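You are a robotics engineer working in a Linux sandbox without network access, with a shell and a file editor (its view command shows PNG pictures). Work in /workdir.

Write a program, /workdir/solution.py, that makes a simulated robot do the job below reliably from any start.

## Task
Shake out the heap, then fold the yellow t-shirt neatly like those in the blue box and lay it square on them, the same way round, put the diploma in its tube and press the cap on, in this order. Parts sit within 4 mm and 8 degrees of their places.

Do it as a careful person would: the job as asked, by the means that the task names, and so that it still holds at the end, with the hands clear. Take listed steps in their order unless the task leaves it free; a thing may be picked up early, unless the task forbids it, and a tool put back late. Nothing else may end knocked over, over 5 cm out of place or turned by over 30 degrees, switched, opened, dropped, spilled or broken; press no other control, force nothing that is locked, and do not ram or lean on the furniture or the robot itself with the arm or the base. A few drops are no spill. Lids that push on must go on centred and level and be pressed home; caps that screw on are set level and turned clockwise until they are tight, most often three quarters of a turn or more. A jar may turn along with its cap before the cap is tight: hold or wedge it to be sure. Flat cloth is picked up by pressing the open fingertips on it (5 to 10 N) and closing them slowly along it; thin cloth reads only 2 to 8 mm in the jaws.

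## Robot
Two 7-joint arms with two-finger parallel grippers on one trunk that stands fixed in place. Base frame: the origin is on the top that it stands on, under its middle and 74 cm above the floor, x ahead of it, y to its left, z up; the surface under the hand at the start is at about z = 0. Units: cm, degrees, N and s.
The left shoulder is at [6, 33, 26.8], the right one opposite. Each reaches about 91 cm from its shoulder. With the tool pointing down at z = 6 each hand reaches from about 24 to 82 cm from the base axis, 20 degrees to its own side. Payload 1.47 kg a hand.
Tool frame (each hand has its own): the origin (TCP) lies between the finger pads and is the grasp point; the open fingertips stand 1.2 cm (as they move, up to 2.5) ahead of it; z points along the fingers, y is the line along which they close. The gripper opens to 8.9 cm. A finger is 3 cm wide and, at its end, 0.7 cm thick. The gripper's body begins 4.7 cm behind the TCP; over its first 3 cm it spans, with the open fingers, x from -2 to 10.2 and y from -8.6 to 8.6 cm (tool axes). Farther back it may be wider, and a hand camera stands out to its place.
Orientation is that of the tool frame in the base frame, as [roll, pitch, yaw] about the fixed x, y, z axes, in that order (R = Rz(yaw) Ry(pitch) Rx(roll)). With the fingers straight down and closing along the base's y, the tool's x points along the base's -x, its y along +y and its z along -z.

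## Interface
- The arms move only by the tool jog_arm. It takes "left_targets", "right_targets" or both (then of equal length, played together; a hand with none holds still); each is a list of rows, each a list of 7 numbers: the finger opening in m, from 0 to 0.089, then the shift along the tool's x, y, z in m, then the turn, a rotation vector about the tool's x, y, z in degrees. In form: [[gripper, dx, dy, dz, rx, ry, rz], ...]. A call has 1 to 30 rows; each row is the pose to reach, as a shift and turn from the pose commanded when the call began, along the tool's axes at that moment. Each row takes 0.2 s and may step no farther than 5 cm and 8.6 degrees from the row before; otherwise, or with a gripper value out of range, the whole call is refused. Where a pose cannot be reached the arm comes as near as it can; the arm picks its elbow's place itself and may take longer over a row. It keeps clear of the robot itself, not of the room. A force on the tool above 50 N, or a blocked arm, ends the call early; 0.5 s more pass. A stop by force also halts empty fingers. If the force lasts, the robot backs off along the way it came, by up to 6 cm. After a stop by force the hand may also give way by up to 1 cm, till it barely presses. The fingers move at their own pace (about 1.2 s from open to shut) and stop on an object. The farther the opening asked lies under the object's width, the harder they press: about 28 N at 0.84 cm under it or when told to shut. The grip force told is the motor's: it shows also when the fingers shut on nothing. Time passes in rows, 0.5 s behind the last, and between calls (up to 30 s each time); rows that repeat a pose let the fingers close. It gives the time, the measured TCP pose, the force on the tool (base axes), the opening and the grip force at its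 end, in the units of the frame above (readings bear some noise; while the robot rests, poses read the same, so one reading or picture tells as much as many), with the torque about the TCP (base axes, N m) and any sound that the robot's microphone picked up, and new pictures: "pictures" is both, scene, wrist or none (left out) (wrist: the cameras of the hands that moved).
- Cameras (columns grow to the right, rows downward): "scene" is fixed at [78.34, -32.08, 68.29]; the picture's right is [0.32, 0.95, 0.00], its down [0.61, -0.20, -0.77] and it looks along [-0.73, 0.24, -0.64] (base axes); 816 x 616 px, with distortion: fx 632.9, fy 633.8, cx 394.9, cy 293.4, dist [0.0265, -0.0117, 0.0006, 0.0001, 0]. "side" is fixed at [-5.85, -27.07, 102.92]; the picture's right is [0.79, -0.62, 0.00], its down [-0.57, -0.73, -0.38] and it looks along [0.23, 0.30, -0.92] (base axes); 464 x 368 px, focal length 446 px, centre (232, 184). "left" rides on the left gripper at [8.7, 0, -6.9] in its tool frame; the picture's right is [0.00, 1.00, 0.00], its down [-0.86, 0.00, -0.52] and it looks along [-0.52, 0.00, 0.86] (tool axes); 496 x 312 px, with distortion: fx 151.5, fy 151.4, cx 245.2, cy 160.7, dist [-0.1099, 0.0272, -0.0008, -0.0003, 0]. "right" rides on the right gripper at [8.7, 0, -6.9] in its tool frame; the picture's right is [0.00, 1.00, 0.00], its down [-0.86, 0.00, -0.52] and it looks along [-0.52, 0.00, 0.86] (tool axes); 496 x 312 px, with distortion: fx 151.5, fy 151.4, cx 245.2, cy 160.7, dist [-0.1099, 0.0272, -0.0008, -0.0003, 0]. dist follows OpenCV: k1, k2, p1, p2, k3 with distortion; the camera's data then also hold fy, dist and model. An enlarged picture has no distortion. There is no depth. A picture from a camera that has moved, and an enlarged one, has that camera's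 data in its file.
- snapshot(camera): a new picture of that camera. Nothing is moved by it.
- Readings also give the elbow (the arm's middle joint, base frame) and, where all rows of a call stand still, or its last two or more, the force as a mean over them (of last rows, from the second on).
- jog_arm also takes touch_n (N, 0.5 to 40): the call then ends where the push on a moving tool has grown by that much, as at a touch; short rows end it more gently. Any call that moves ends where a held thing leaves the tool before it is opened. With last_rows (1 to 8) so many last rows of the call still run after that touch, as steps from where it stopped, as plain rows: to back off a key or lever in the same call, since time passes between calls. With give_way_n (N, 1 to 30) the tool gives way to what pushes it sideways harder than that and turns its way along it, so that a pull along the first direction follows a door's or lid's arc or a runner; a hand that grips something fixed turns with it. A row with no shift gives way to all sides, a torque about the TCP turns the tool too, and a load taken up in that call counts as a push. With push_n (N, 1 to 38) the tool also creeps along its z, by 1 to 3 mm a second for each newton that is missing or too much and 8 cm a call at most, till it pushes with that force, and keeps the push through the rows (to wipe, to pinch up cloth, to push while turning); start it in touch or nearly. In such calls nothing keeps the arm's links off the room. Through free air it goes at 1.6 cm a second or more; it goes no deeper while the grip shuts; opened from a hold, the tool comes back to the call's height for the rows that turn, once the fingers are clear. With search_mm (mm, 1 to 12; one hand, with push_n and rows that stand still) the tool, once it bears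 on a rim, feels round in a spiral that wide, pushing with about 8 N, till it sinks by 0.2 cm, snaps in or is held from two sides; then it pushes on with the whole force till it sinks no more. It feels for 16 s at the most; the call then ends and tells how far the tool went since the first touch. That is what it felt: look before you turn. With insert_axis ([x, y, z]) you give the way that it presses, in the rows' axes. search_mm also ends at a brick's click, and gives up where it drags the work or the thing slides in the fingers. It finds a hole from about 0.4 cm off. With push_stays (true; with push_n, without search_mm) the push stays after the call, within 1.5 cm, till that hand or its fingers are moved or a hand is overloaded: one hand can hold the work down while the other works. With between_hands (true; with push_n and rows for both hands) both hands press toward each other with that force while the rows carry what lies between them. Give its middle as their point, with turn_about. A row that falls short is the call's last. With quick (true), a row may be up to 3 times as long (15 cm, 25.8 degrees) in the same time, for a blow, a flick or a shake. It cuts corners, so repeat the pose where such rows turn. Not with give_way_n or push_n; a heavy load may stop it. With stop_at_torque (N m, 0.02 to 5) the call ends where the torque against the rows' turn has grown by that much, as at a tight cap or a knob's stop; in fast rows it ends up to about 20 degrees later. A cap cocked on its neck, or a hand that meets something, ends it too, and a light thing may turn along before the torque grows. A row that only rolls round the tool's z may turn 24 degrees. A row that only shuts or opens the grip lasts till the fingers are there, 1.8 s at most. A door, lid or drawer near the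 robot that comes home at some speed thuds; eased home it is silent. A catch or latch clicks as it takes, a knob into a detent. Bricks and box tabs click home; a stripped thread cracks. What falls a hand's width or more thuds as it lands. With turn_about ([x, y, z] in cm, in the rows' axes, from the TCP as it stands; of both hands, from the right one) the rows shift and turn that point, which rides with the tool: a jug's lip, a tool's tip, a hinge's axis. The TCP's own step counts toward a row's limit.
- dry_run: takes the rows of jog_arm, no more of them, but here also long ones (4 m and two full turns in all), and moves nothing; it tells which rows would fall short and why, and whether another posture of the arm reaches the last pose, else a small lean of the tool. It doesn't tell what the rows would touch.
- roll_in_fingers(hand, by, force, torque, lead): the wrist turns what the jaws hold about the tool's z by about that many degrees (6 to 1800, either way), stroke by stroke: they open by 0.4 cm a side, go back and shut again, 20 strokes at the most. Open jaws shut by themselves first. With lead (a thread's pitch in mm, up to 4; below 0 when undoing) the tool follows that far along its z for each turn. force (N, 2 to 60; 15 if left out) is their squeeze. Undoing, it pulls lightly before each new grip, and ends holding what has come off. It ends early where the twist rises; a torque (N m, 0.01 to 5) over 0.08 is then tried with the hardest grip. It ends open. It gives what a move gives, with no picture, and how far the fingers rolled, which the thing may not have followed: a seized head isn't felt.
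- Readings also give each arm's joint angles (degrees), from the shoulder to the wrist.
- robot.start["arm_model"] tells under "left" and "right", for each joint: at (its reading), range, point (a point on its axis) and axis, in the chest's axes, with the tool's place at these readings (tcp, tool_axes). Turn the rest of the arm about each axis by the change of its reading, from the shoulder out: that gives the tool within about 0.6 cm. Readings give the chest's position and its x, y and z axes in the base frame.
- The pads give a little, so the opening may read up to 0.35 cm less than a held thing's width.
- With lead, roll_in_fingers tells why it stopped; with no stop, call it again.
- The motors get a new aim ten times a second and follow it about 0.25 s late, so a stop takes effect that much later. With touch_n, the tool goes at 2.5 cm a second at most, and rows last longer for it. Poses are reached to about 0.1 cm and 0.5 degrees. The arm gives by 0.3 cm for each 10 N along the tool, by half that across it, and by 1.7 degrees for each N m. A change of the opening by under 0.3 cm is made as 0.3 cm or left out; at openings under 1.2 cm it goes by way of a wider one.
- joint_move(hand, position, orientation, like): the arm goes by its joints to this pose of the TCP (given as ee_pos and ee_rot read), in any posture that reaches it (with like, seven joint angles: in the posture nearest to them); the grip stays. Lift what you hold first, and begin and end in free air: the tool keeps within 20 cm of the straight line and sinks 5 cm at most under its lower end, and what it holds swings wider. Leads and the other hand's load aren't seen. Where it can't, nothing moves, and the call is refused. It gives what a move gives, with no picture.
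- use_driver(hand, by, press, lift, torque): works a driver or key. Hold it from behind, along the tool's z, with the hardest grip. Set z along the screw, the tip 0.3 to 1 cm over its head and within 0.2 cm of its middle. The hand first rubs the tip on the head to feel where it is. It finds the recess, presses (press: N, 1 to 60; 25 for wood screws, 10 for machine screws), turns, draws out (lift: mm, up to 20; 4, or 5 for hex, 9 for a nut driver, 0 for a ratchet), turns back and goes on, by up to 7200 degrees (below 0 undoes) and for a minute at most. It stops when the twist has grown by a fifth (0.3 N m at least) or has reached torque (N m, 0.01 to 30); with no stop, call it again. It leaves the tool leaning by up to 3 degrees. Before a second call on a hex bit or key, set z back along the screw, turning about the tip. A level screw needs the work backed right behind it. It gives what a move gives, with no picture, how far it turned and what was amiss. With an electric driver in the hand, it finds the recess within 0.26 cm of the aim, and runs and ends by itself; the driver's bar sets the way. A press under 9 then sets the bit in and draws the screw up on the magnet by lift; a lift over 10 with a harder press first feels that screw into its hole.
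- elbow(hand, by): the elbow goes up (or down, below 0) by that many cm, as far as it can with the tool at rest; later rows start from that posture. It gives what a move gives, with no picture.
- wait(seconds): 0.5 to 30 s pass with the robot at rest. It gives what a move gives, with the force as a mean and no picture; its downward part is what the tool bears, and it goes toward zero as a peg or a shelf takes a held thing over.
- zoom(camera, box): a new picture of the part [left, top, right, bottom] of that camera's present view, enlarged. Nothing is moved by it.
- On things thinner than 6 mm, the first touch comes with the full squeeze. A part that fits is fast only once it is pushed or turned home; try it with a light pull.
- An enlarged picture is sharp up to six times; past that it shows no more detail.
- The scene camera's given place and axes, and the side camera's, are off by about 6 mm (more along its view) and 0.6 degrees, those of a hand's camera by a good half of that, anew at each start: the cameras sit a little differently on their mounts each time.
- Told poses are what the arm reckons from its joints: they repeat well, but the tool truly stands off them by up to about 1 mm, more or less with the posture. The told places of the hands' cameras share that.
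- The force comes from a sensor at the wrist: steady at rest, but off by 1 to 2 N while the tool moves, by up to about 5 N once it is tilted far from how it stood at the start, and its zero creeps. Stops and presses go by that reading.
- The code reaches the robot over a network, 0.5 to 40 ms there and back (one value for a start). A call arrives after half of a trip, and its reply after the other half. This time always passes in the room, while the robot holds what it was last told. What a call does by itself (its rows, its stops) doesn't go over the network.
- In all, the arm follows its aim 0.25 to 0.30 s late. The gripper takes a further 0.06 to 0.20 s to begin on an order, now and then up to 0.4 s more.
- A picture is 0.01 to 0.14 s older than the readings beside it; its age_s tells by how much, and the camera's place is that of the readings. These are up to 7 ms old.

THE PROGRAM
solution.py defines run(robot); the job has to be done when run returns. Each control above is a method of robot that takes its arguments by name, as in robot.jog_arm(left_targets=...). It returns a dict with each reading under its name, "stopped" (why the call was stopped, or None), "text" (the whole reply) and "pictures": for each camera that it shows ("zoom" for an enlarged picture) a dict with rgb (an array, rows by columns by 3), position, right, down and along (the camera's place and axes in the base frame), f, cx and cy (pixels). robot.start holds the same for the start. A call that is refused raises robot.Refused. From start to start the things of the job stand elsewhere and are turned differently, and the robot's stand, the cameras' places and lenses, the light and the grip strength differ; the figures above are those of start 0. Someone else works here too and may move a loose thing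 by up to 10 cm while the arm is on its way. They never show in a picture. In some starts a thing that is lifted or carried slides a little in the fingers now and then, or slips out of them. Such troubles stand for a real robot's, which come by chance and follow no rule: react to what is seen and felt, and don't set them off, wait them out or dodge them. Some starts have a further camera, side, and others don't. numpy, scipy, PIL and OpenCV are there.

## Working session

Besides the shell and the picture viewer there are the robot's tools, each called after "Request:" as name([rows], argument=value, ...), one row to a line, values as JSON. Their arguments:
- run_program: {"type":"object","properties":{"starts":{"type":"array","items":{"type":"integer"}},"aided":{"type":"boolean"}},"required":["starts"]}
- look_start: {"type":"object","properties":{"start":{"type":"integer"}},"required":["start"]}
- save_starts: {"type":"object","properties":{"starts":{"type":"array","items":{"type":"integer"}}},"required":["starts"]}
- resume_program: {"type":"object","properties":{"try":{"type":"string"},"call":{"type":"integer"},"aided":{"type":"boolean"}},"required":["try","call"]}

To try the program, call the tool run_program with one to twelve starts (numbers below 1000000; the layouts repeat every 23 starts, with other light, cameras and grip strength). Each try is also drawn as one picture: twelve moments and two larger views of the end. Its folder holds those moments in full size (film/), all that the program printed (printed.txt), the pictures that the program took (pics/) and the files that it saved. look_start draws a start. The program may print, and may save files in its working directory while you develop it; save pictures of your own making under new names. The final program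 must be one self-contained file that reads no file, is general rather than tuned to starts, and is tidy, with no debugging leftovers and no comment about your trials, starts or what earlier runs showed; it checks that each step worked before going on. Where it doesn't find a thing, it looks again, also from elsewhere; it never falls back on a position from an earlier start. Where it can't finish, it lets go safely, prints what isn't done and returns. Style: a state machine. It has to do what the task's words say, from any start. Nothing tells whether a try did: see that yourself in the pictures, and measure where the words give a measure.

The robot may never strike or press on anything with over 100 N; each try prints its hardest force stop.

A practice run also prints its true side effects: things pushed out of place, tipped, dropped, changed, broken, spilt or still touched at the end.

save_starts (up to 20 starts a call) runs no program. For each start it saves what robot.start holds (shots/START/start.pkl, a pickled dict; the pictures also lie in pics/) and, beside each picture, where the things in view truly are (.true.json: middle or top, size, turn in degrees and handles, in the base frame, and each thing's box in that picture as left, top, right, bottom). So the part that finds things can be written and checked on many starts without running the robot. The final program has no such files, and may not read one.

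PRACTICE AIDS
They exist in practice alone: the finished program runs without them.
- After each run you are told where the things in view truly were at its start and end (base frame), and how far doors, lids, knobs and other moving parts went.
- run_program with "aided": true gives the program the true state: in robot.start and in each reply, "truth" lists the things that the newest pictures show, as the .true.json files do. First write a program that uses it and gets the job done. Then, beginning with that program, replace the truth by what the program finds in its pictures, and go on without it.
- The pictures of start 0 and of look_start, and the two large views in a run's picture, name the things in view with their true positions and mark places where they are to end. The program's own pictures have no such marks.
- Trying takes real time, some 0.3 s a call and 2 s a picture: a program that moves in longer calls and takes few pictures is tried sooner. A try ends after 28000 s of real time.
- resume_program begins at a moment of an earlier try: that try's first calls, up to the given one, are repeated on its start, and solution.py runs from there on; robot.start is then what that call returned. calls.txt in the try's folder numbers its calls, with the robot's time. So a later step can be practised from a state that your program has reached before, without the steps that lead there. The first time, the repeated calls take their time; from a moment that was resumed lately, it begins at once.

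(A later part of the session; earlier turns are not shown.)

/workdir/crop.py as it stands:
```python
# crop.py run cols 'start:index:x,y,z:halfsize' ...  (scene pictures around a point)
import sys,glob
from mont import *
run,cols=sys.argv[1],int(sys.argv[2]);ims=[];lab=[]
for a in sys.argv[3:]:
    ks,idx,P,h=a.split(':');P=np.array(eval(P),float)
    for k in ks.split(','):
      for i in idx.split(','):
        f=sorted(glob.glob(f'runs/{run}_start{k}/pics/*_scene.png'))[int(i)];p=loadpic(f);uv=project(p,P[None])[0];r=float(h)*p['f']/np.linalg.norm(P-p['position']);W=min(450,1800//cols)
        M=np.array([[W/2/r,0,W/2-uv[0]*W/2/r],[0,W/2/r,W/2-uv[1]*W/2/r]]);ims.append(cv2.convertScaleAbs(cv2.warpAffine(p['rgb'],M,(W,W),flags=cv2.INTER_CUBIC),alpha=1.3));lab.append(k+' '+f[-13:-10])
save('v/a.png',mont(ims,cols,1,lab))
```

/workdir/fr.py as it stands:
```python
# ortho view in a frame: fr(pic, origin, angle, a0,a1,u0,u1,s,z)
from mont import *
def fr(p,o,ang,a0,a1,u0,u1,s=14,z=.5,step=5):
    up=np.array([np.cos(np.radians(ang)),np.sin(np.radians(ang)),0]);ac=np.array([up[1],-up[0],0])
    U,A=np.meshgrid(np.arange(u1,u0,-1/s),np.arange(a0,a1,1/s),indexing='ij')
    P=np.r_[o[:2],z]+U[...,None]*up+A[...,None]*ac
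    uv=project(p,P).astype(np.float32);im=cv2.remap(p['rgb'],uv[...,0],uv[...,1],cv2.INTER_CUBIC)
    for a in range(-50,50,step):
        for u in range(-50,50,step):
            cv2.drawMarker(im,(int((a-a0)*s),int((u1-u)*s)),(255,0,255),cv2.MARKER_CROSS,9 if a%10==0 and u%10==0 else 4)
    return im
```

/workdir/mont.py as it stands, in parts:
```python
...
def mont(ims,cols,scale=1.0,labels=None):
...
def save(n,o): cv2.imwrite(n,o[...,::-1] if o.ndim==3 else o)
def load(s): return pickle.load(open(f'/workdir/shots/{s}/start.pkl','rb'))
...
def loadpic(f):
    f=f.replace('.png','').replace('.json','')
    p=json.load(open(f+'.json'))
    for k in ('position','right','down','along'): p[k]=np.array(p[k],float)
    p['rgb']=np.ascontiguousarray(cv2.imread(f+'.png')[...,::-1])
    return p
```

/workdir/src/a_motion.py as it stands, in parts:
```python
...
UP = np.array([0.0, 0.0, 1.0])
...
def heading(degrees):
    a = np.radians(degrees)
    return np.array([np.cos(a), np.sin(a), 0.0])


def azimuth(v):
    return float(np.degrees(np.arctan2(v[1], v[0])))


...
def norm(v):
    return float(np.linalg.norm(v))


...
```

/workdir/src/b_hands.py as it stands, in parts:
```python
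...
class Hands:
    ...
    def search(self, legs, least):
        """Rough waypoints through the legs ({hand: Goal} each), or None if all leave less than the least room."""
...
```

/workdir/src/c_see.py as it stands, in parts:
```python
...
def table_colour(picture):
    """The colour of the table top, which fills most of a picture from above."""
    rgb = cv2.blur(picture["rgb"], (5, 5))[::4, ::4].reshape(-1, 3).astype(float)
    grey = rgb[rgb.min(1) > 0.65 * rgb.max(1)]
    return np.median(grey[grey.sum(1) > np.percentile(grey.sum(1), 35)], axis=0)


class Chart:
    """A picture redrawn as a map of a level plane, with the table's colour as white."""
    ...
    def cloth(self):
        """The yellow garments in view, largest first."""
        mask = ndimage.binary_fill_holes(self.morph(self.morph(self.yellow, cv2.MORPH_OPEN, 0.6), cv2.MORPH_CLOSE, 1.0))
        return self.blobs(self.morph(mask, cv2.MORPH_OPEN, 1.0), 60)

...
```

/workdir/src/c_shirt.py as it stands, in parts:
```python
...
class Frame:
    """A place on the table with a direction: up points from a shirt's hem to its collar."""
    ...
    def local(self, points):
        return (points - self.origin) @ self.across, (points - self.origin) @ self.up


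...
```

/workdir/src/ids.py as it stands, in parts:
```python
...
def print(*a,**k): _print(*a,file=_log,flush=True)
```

View /workdir/v/a.png

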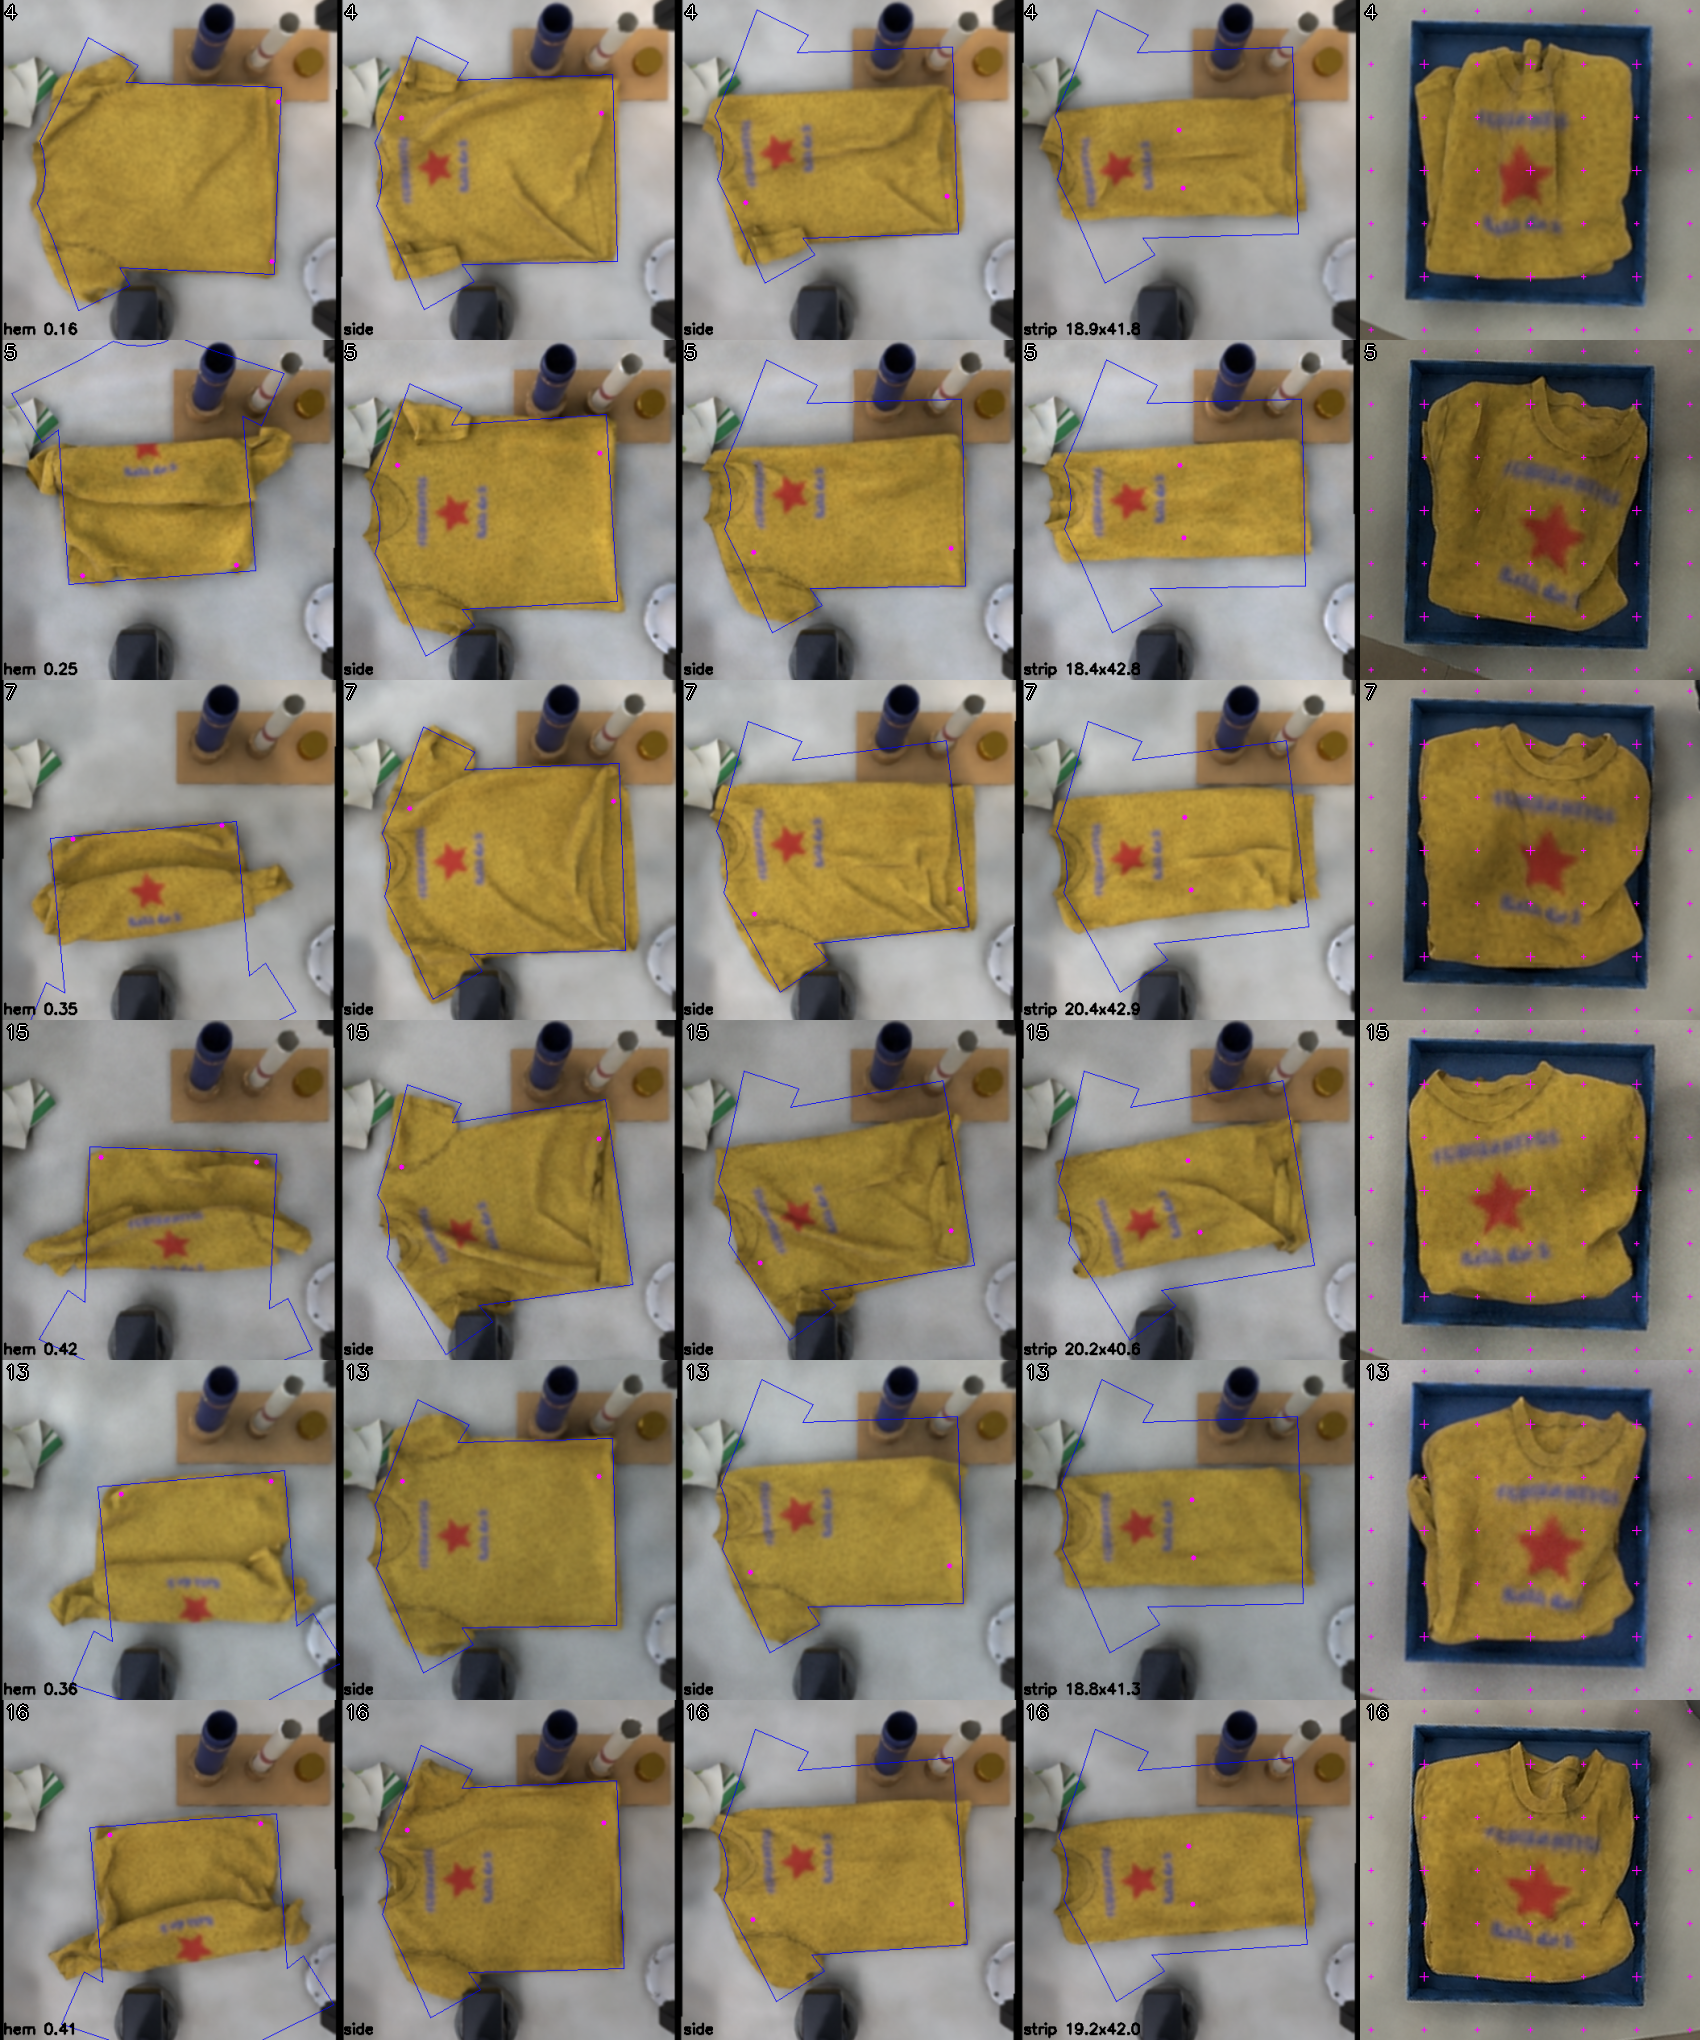

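```bash
cd /workdir && cat > nk.py <<'F'
# nk.py run starts: neck offset across, relative to the clamps' middle, through the stack state
import sys,re,numpy as np
H=lambda a:np.array([np.cos(np.radians(a)),np.sin(np.radians(a)),0])
for k in sys.argv[2:]:
    L=open(f'runs/{sys.argv[1]}_start{k}/log.txt').read()
    if 'STATE stack' not in L: continue
    m=list(map(float,re.search(r'site (.*)',L)[1].split()));o=np.array([m[3],m[4],0]);A=m[5]
    b=L.split('STATE stack')[-1].split('STATE')[0];P={};out=[];n=0
    for l in b.split('\n'):
        for h,p,t in re.findall(r'([lr]):(\[[^]]*\]) (\[[^]]*\])',l): P[h]=np.array(eval(p)+eval(t))
        if 'truth' in l and n<4:
            n+=1;t=l.split()[1:];neck=np.array(eval(t[3]));c=np.array(eval(t[2]));d=(P['l']-P['r'])[:3];mid=(P['l']+P['r'])[:3]/2;u=d*[1,1,0];u/=np.linalg.norm(u)
            out.append(f"n{(neck-mid)@u:.1f} h{(c[:2].mean(0)-mid)@u:.1f}")
            if n>2: out.append(f"(mid {(mid-o)@H(A-90):.1f} dz{d[2]:.1f} L{(P['l'][3]-A+90)%180-90:.0f},{P['l'][4:6]@H(A-90)[:2]:.0f},{P['l'][4:6]@H(A)[:2]:.0f} R{P['r'][4:6]@H(A-90)[:2]:.0f},{P['r'][4:6]@H(A)[:2]:.0f})")
    print(k,m[3:6],*out,f'up{(neck-o)@H(A):.1f}')
F
python nk.py 015 0 2 4 5 6 7 9 12 13 15 16; python crop.py 015 6 '0,2,4,5,6,7,9,12,13,15,16:1:27.7,-5,24:24' '4:2:27.7,-5,24:24'
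```

```text
0 [-23.6, -11.4, 117.1] n2.8 h-1.2 n3.2 h-3.6 n5.2 h-3.5 (mid 0.1 dz0.5 L83,19,-59 R-15,-0) n3.6 h-3.7 (mid -0.0 dz0.2 L-50,47,-23 R-15,-40) up11.9
2 [-24.6, -17.2, 111.6] n0.7 h1.3 n-0.1 h0.6 n2.0 h0.9 (mid -0.1 dz1.5 L77,48,-49 R-15,-0) n-0.1 h0.9 (mid 0.0 dz0.3 L-51,51,-9 R-15,-40) up9.5
4 [-22.9, -14.7, 112.9] n-2.0 h-0.7 n-1.2 h-0.9 n1.8 h-1.6 (mid -0.0 dz1.3 L67,40,-60 R-15,-0) n-0.3 h-1.1 (mid -0.0 dz0.3 L-50,50,-12 R-15,-40) up11.5
5 [-24.0, -18.6, 108.6] n3.4 h0.0 n3.5 h-3.0 n6.5 h-1.6 (mid 0.0 dz1.1 L79,51,-45 R-5,-18) n5.0 h-2.4 (mid 0.2 dz0.4 L-51,52,-1 R-15,-40) up10.0
6 [-26.6, -16.6, 82.4] n0.2 h1.2 n0.7 h0.1 n0.9 h0.0 (mid 0.0 dz1.1 L-89,64,-18 R-15,-0) n0.1 h-0.7 (mid -0.1 dz0.5 L-50,54,13 R-15,-39) up10.9
7 [-24.2, -15.4, 93.4] n1.0 h0.6 n1.8 h-0.9 n3.0 h-0.6 (mid 0.1 dz1.2 L82,50,-42 R-15,-0) n2.8 h-0.7 (mid 0.0 dz0.5 L-49,56,3 R-14,-40) up10.5
9 [-23.3, -15.5, 81.0] n2.1 h0.6 n2.7 h-1.3 n4.4 h-1.4 (mid 0.0 dz0.9 L-78,53,-29 R-15,-8) n2.6 h-1.8 (mid 0.0 dz0.6 L-50,57,19 R-15,-40) up11.1
12 [-25.9, -18.4, 76.1] n1.9 h0.6 n1.3 h1.2 n3.0 h0.8 (mid 0.0 dz1.3 L90,65,-0 R-16,0) n2.6 h0.4 (mid -0.0 dz0.8 L-50,51,28 R-15,-40) up10.2
13 [-25.5, -15.5, 104.6] n1.4 h-0.9 n2.0 h-4.3 n2.8 h-4.2 (mid 0.1 dz1.1 L77,50,-53 R-16,-0) n3.5 h-4.5 (mid 0.0 dz0.3 L-51,58,-9 R-14,-40) up11.4
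15 [-22.6, -14.9, 110.0] n-4.6 h-0.9 n-3.9 h-3.2 n-1.2 h-2.9 (mid -0.0 dz1.2 L64,37,-56 R-15,0) n-3.0 h-2.6 (mid 0.1 dz0.4 L-50,51,-10 R-16,-40) up9.4
16 [-24.8, -17.5, 82.2] n1.4 h1.1 n1.2 h-3.1 n1.3 h-2.3 (mid -0.0 dz1.2 L90,64,-17 R-15,-0) n3.2 h-3.5 (mid -0.1 dz0.7 L-49,56,21 R-15,-40) up11.8
```

View /workdir/v/a.png

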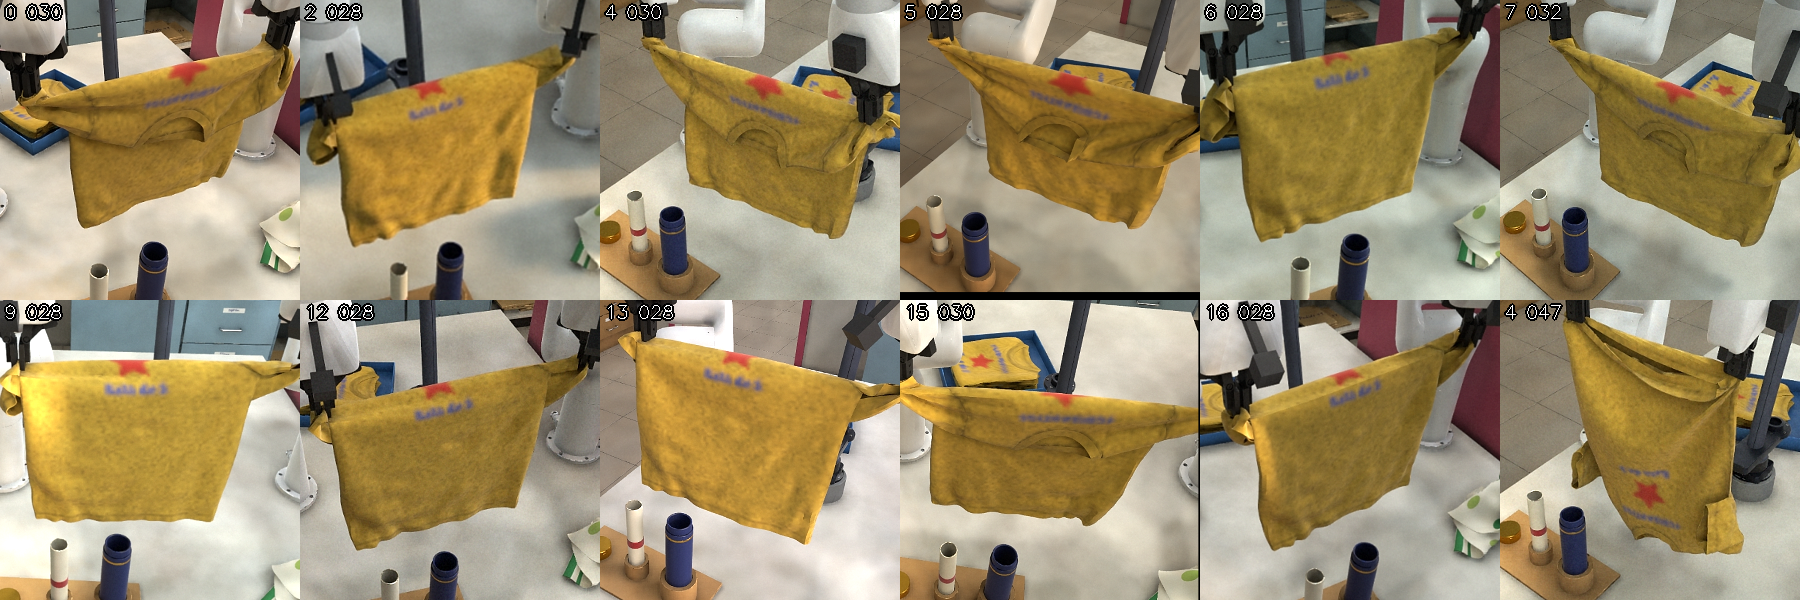

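```bash
cd /workdir && for k in 2; do awk '/STATE insert/,/STATE put/' runs/014_start$k/log.txt | grep -v truth | tail -8 | cut -c1-200; done; for k in 5 9; do awk '/STATE put_cap/,0' runs/014_start$k/log.txt | grep -v truth | cut -c1-170; done; grep -B4 -m1 "EXC stack" runs/015_start6/log.txt | grep -v truth | cut -c1-170; python - <<'F'
import glob,sys
sys.path.insert(0,'/workdir')
from mont import *
ims=[];lab=[]
for k in (5,9):
    d=f'/workdir/runs/014_start{k}'
    for f in sorted(glob.glob(d+'/pics/*_right.png'))[-2:]+sorted(glob.glob(d+'/film/*'))[-1:]:
        ims.append(cv2.resize(cv2.imread(f)[...,::-1],(590,400)));lab.append(f'{k} {f[-14:]}')
save('/workdir/v/a.png',mont(ims,3,1,lab))
F
```

```text
[221.0|1380] locate r:[41.6,-18.1,20.4] [-44,0,0] F[-0.4,-0.4,0.4] w8.88   
[222.0|1381] locate r:[41.7,-18.2,20.4] [-60,0,0] F[0.3,0.0,0.1] w8.88   
   located diploma [[40.69, -17.92, 15.4], [41.27, -18.83, 15.4]]
[223.9|1384] hover r:[41.0,-18.4,13.3] [-90,0,0] F[-0.2,-0.1,0.1] w4.52 <0 3.3>  
[226.2|1388] insert_diploma r:[41.0,-18.4,13.3] [-90,0,0] F[-0.3,-0.3,0.3] w2.40   
[227.7|1391] hover r:[41.0,-18.4,20.0] [-90,0,0] F[-0.5,-0.5,0.0] w1.84 <0 3.3> stopped in row 5 (right hand): the held thing left the tool 
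EXC insert_diploma stopped in row 5 (right hand): the held thing left the tool; the commanded pose is now the measured one
[228.7|1392] run l:[43.9,21.9,28.3] [30,0,0] F[0.0,0.4,-0.3] w4.04 r:[41.0,-18.4,20.0] [-90,0,0] F[-0.3,-0.2,-0.1] w3.96   
STATE put_cap_on
[187.2|1039] locate r:[41.4,-27.2,10.0] [-150,0,0] F[0.2,-0.2,-0.3] w8.89 <0 2.1>  
[191.9|1046] locate r:[41.3,-27.0,10.0] [14,0,0] F[0.1,-0.2,-0.3] w8.89 <0 3.3>  
[192.9|1048] locate r:[41.3,-27.2,10.0] [30,0,0] F[0.0,0.0,0.0] w8.89   
   located cap [[40.78, -26.8, 2.5], [41.16, -26.93, 2.5]]
[194.8|1055] hover r:[41.0,-26.9,1.0] [0,0,0] F[0.2,0.2,-0.1] w5.96 <0 3.3>  
[196.4|1059] put_cap_on r:[41.0,-26.9,1.0] [0,0,0] F[0.1,0.0,-0.3] w3.37   
[199.2|1063] hover r:[41.1,-9.8,17.6] [0,0,0] F[0.3,-0.1,-0.1] w3.37 <0 3.3>  
[201.1|1066] hover r:[41.1,-9.8,16.4] [0,0,0] F[0.3,-0.3,0.3] w3.37 <0 3.3> stopped in row 7 (right hand): touch 
[203.7|1071] put_cap_on r:[41.5,-9.6,15.9] [0,-1,-1] F[-2.5,-3.1,25.3] w3.76   
   heard None
[206.6|1076] put_cap_on r:[41.5,-9.6,16.3] [0,-1,-1] F[0.2,-0.2,-0.2] w6.49   
[207.6|1078] hover r:[40.7,-10.1,20.1] [0,0,1] F[0.4,-0.1,-0.2] w6.49 MISS2.0 <0 3.3>  
STATE put_cap_on
[222.7|1309] locate r:[41.1,-26.4,10.0] [-150,0,0] F[0.0,0.3,0.6] w8.88 <1 1.7>  
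[227.3|1317] locate r:[41.1,-26.3,9.9] [14,0,0] F[0.1,0.4,0.5] w8.88 <0 3.3>  
[228.3|1318] locate r:[41.1,-26.3,10.1] [30,0,0] F[0.1,0.1,0.4] w8.88   
   located cap [[40.86, -27.07, 2.5], [41.28, -26.65, 2.5]]
[230.1|1322] hover r:[41.0,-26.9,1.0] [0,0,0] F[0.3,0.4,0.5] w6.00 <0 3.3>  
[231.8|1324] put_cap_on r:[41.0,-26.9,1.0] [0,0,0] F[0.1,0.5,0.5] w3.40   
[234.6|1326] hover r:[41.1,-9.9,17.6] [0,0,0] F[-0.1,0.1,0.1] w3.40 <0 3.3>  
[236.5|1329] hover r:[41.1,-9.9,16.4] [0,0,0] F[0.0,0.4,0.6] w3.40 <0 3.3> stopped in row 7 (right hand): touch 
[239.0|1333] put_cap_on r:[41.4,-9.6,15.9] [0,-1,-1] F[-2.4,-2.9,25.4] w3.52   
   heard None
[241.7|1337] put_cap_on r:[41.4,-9.5,16.3] [0,-1,-1] F[-0.3,0.1,0.5] w6.53   
[243.4|1338] hover r:[40.8,-10.2,20.1] [0,1,0] F[-0.1,0.5,0.1] w6.53 MISS2.0 <0 3.3>  
[259.7|2585] stack r:[-28.2,-22.0,12.0] [84,0,0] F[0.0,-0.2,0.0] w8.80 <0 3.3>  
[263.5|2604] stack r:[-28.4,-22.0,4.2] [84,0,0] F[1.1,-0.3,6.8] w8.93 <0 3.3>  
[264.6|2613] stack r:[-28.1,-22.1,11.8] [84,0,0] F[0.2,0.3,-0.2] w8.80 <0 3.2> stopped in row 2 (right hand): the held thing left the tool 
EXC stack stopped in row 2 (right hand): the held thing left the tool; the commanded pose is now the measured one
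```

View /workdir/v/a.png

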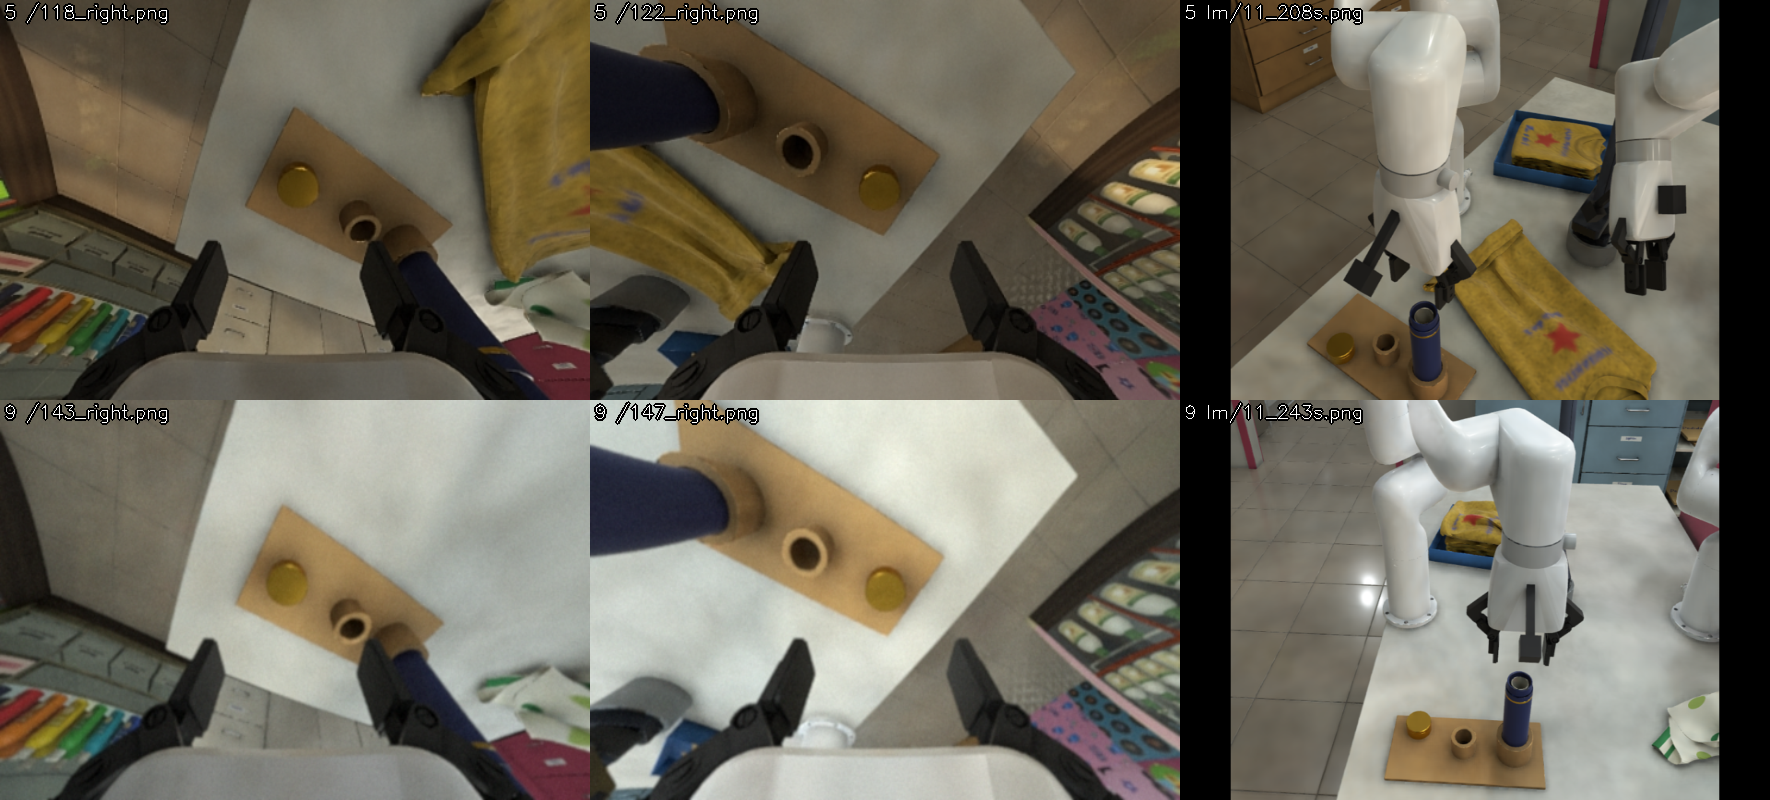

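```bash
cd /workdir && cat > nk2.py <<'F'
import sys,glob,re,json
A=sys.argv[1:];sys.argv=sys.argv[:1]
exec(open('fake.py').read());globals().update({k:v for k,v in G.items() if k not in('print',)})
from mont import *
from fr import fr
ims=[];lab=[]
for k in A[1:]:
    d=f'runs/{A[0]}_start{k}';L=open(d+'/log.txt').read();m=list(map(float,re.search(r'site (.*)',L)[1].split()));site=Frame(np.array([m[0],m[1],0]),m[2])
    Z=sorted(glob.glob(d+'/pics/*_zoom.png'));white=table_colour(loadpic(Z[0]));Z=[f for f in Z if json.load(open(f[:-4]+'.json'))['position'][2]>49][-3:]
    N=[np.array(eval(t.split()[3])) for t in re.findall(r'\] look .*\n   truth (.*)',L.split('STATE stack')[0])][-3:];out=[]
    for f,n in zip(Z,N):
        p=loadpic(f);c=Chart(p,white,site(0,20,.6),32);mask=c.cloth()[0];a,u=site.local(c.grid[mask]);S=c.grid[c.red&mask].mean(0);star=site.local(S)
        out.append(f"n{site.local(n)[0]-star[0]:.1f} "+' '.join(f"{a[abs(u-y)<.3].min()-star[0]:.1f}:{a[abs(u-y)<.3].max()-star[0]:.1f}" for y in(5,35)))
        im=fr(p,S,site.angle,-20,20,-6,19,14,.6);q=Frame(S,site.angle).local(n);cv2.circle(im,(int((q[0]+20)*14),int((19-q[1])*14)),4,(0,0,255),-1);ims.append(im);lab.append(k)
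    print(k,' | '.join(out))
save('v/a.png',mont(ims[:12],3,1,lab[:12]))
F
python nk2.py 015 0 9 12 2 5 6 13 16
```

```text
0 n2.2 -17.2:14.9 -18.0:17.9 | n1.5 -16.5:7.8 -18.5:8.5 | n1.3 -10.4:8.5 -10.2:8.8
9 n2.2 -17.3:15.4 -18.5:16.3 | n2.2 -16.6:8.7 -18.8:9.3 | n1.5 -10.6:10.1 -10.4:10.2
12 n1.8 -15.4:16.8 -18.2:21.2 | n1.1 -14.7:9.8 -18.3:9.4 | n0.8 -8.5:10.0 -10.3:9.6
2 n2.2 -15.7:16.2 -18.7:19.7 | n1.3 -15.9:9.2 -20.1:9.5 | n0.6 -8.7:9.1 -9.1:9.7
5 n1.7 -17.1:15.4 -18.1:18.9 | n1.5 -16.2:8.9 -19.2:8.1 | n0.7 -10.2:8.9 -9.4:8.2
6 n3.2 -15.9:16.0 -18.7:17.9 | n2.1 -14.7:8.9 -18.8:9.7 | n1.2 -8.3:9.4 -8.9:10.1
13 n2.0 -16.4:15.5 -18.0:18.5 | n1.9 -15.9:8.6 -17.3:8.2 | n1.1 -10.4:8.4 -9.5:9.0
16 n1.2 -16.0:15.3 -16.8:14.4 | n1.5 -15.2:9.3 -16.4:8.8 | n0.9 -8.6:9.9 -9.8:9.7
```

View /workdir/v/a.png

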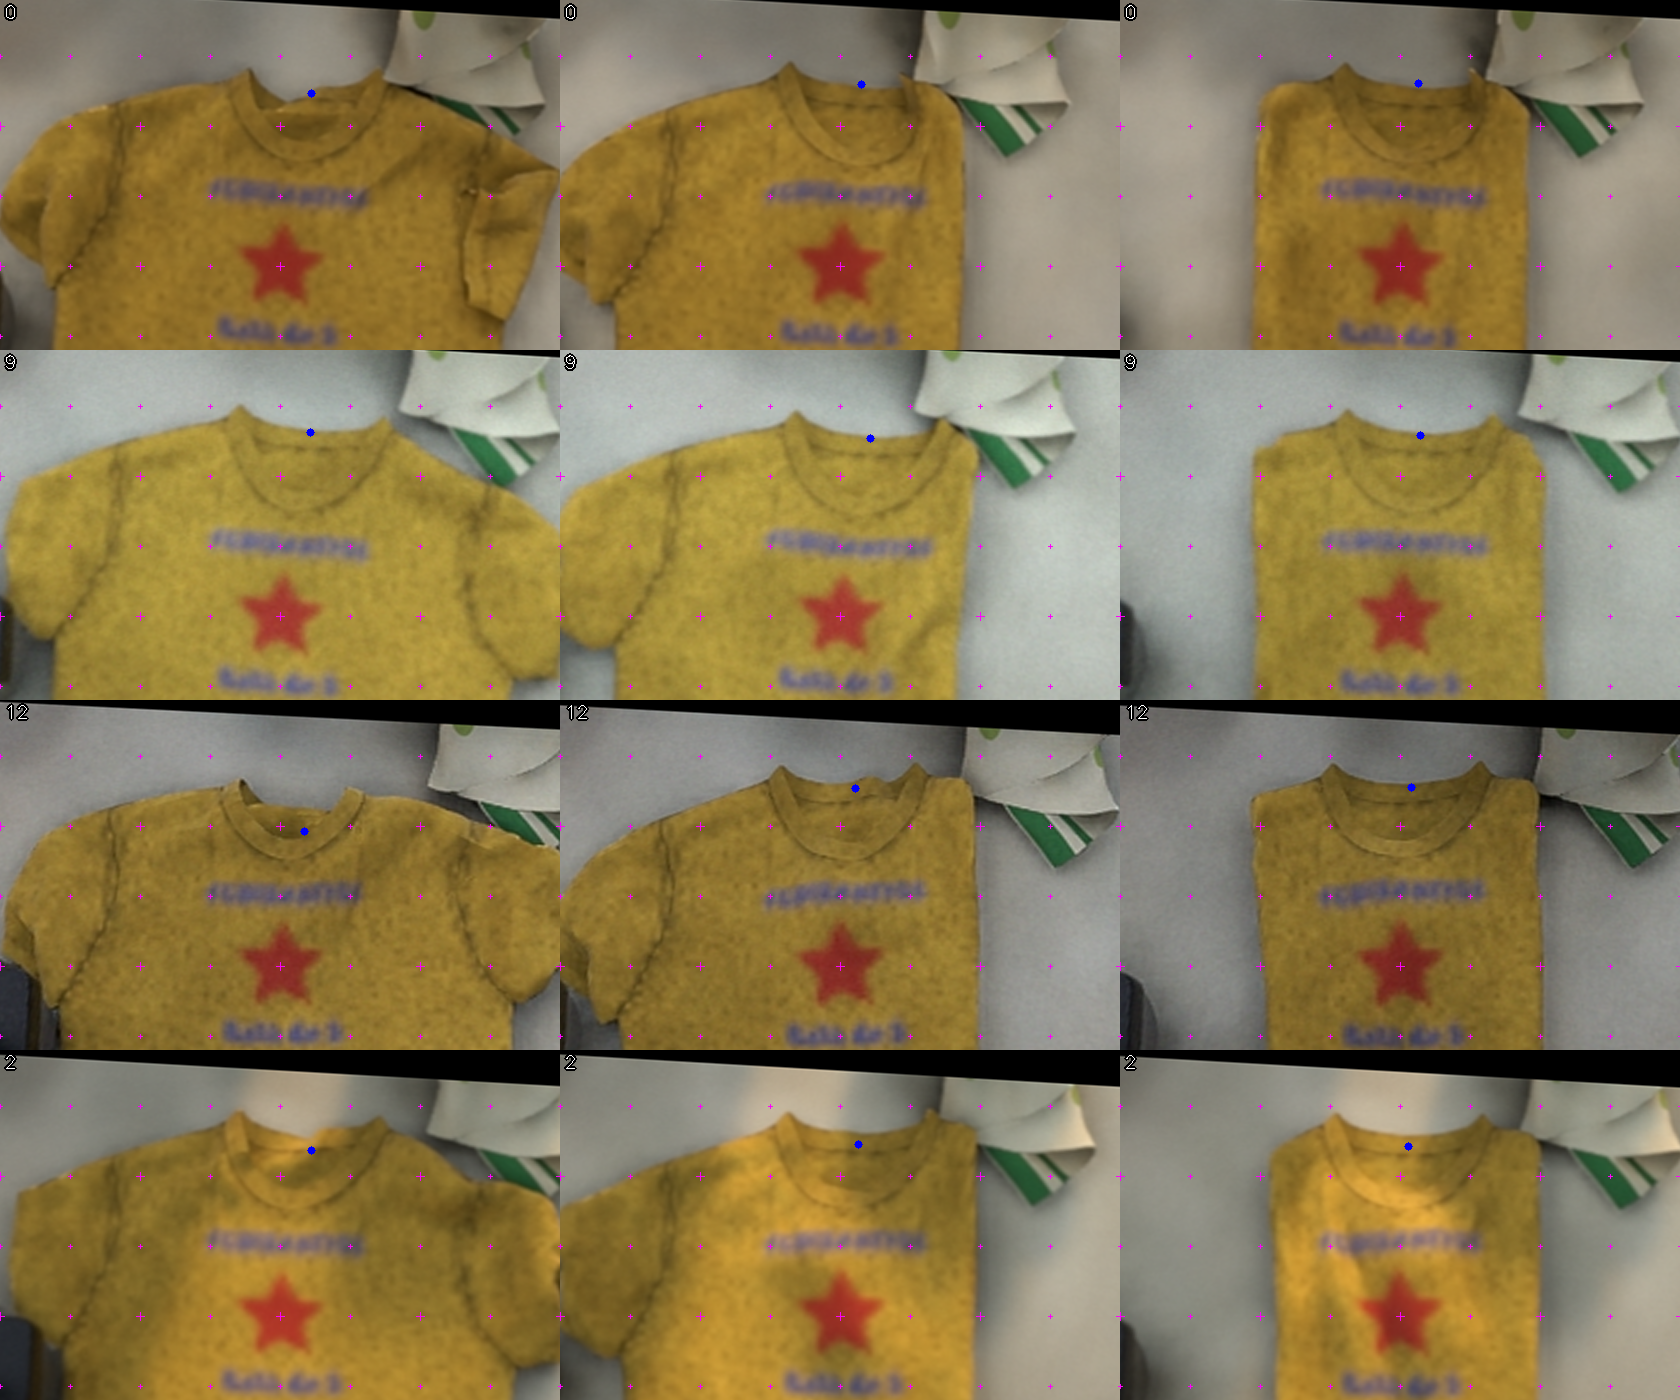

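```bash
cd /workdir && cat fake.py | head -60; for r in 008 009 010 011; do for d in runs/${r}_start{3,10,11,14,17,21}; do [ -d $d ] && echo $d $(ls $d/pics | grep scene.png | tr '\n' ' '); done; done
```

```text
import sys,pickle,builtins,numpy as np
from scipy.spatial.transform import Rotation
import runpy
S=runpy.run_path('solution.py');G=S['run'].__globals__;G['print']=builtins.print
class Fake:
    class Refused(Exception):pass
    def __init__(s,k):
        s.start=pickle.load(open(f'/workdir/shots/{k}/start.pkl','rb'));s.t=0
        s.a={h:G['Arm'](s.start,h) for h in G['HANDS']};s.q={h:np.radians([s.start[h+'_joint angles']]) for h in s.a};s.w={h:8.9 for h in s.a}
    def reply(s,extra=''):
        d={'stopped':None,'clock':s.t,'extra':extra,'text':''}
        for h in s.a:
            p,R=s.a[h].forward(s.q[h])[:2]
            d.update({h+'_ee_pos':p[0].tolist(),h+'_ee_rot':Rotation.from_matrix(R[0]).as_euler('xyz',degrees=True).tolist(),h+'_force':np.degrees(s.q[h][0]).round().astype(int).tolist(),h+'_width':s.w[h],h+'_grasp_force':0,h+'_joint angles':np.degrees(s.q[h][0]).tolist()})
        return d
    def jog_arm(s,left_targets=None,right_targets=None,**kw):
        T={h:t for h,t in(('left',left_targets),('right',right_targets)) if t}
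        P={h:s.a[h].forward(s.q[h])[:2] for h in T};worst={}
        for i in range(len(next(iter(T.values())))):
            s.t+=.2
            for h in T:
                r=np.array(T[h][i]);p,R=P[h];s.w[h]=r[0]*100
                s.q[h],e=s.a[h].follow(s.q[h],p+R@r[1:4]*100,R@Rotation.from_rotvec(r[4:],degrees=True).as_matrix(),3)
                worst['miss'+h[0]]=min(worst.get('miss'+h[0],99),2.3-e[0])
            B={h:s.a[h].balls(s.q[h],s.w[h]) for h in s.a}
            for h in T: worst[h]=min(worst.get(h,99),G['clearance'](B[h],G['THINGS']).min())
            worst['arms']=min(worst.get('arms',99),G['gaps'](B['left'],G['RADII'],B['right'],G['RADII'])[0])
        s.t+=.5
        return s.reply(' '.join(f'!!{k}={v:.1f}' for k,v in worst.items() if v<2))
    def joint_move(s,hand,position,orientation,like):
        s.q[hand]=np.radians([like]);s.t+=4;return s.reply()
    def elbow(s,hand,by):
        s.q[hand]=s.a[hand].elbow_up(s.q[hand])[0];s.t+=1.3;return s.reply('ELBOW')
    def snapshot(s,camera): return {'pictures':{camera:None}}
    def zoom(s,**k): return {'pictures':{'zoom':None}}
    def wait(s,seconds): return s.reply()
for k in sys.argv[1:]:
    builtins.print('---',k);G['run'](Fake(int(k)))
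runs/010_start3 000_scene.png 030_scene.png 032_scene.png 038_scene.png 048_scene.png 049_scene.png 051_scene.png 060_scene.png
runs/010_start10 000_scene.png 030_scene.png 032_scene.png 038_scene.png 049_scene.png 050_scene.png 052_scene.png 061_scene.png
runs/010_start11 000_scene.png 030_scene.png 032_scene.png 037_scene.png 047_scene.png 048_scene.png 050_scene.png 059_scene.png
runs/010_start14 000_scene.png 030_scene.png 032_scene.png 038_scene.png 048_scene.png 049_scene.png 051_scene.png 060_scene.png
runs/010_start17 000_scene.png 030_scene.png 032_scene.png 038_scene.png 048_scene.png 049_scene.png 051_scene.png 060_scene.png
runs/010_start21 000_scene.png 030_scene.png 032_scene.png 038_scene.png 048_scene.png 049_scene.png 051_scene.png 060_scene.png
```

```bash
cd /workdir && grep -m1 touch runs/010_start3/log.txt | cut -c1-150; cat > t7.py <<'F'
import sys,glob,re,json
sys.argv=sys.argv[:1]
exec(open('fake.py').read());globals().update({k:v for k,v in G.items() if k not in('print',)})
from mont import *
def upright_chart(picture, middle, along, reach):
    axes = np.array([along, UP, np.cross(along, UP)])
    view = {**picture, **{name: axes @ picture[name] for name in ("right", "down", "along")}, "position": axes @ (picture["position"] - middle)}
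    return Chart(view, table_colour(picture), np.zeros(3), reach, 4)
ims=[];lab=[]
for run,ks in(('015',[0,2,4,5,6,7,9,12,13,15,16]),('010',[3,8,10,11,14,17,21])):
  for k in ks:
    d=f'runs/{run}_start{k}';L=open(d+'/log.txt').read();l=[x for x in L.split('\n') if 'touch' in x][0];a,b=[np.array(eval(x)) for x in re.findall(r'[lr]:(\[[^]]*\])',l)]
    p=loadpic(sorted(glob.glob(d+'/pics/*_scene.png'))[1]);c=upright_chart(p,(a+b)/2-12*UP,heading(azimuth(a-b)),22)
    im=np.clip(c.rgb*190,0,255).astype(np.uint8)*c.seen[...,None]
    ims.append(np.rot90(im));lab.append(f"{k} {'A' if '[9.9' in L else 'B'} {c.camera.round().astype(int).tolist()}")
save('v/a.png',mont(ims,6,1.7,lab))
F
python t7.py
```

```text
the right tool went since the first touch: [-0.43, 0.18, 0.03]Traceback (most recent call last):
  File "/workdir/t7.py", line 12, in <module>
    d=f'runs/{run}_start{k}';L=open(d+'/log.txt').read();l=[x for x in L.split('\n') if 'touch' in x][0];a,b=[np.array(eval(x)) for x in re.findall(r'[lr]:(\[[^]]*\])',l)]
                                                                                                         ^^^
ValueError: not enough values to unpack (expected 2, got 0)
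```

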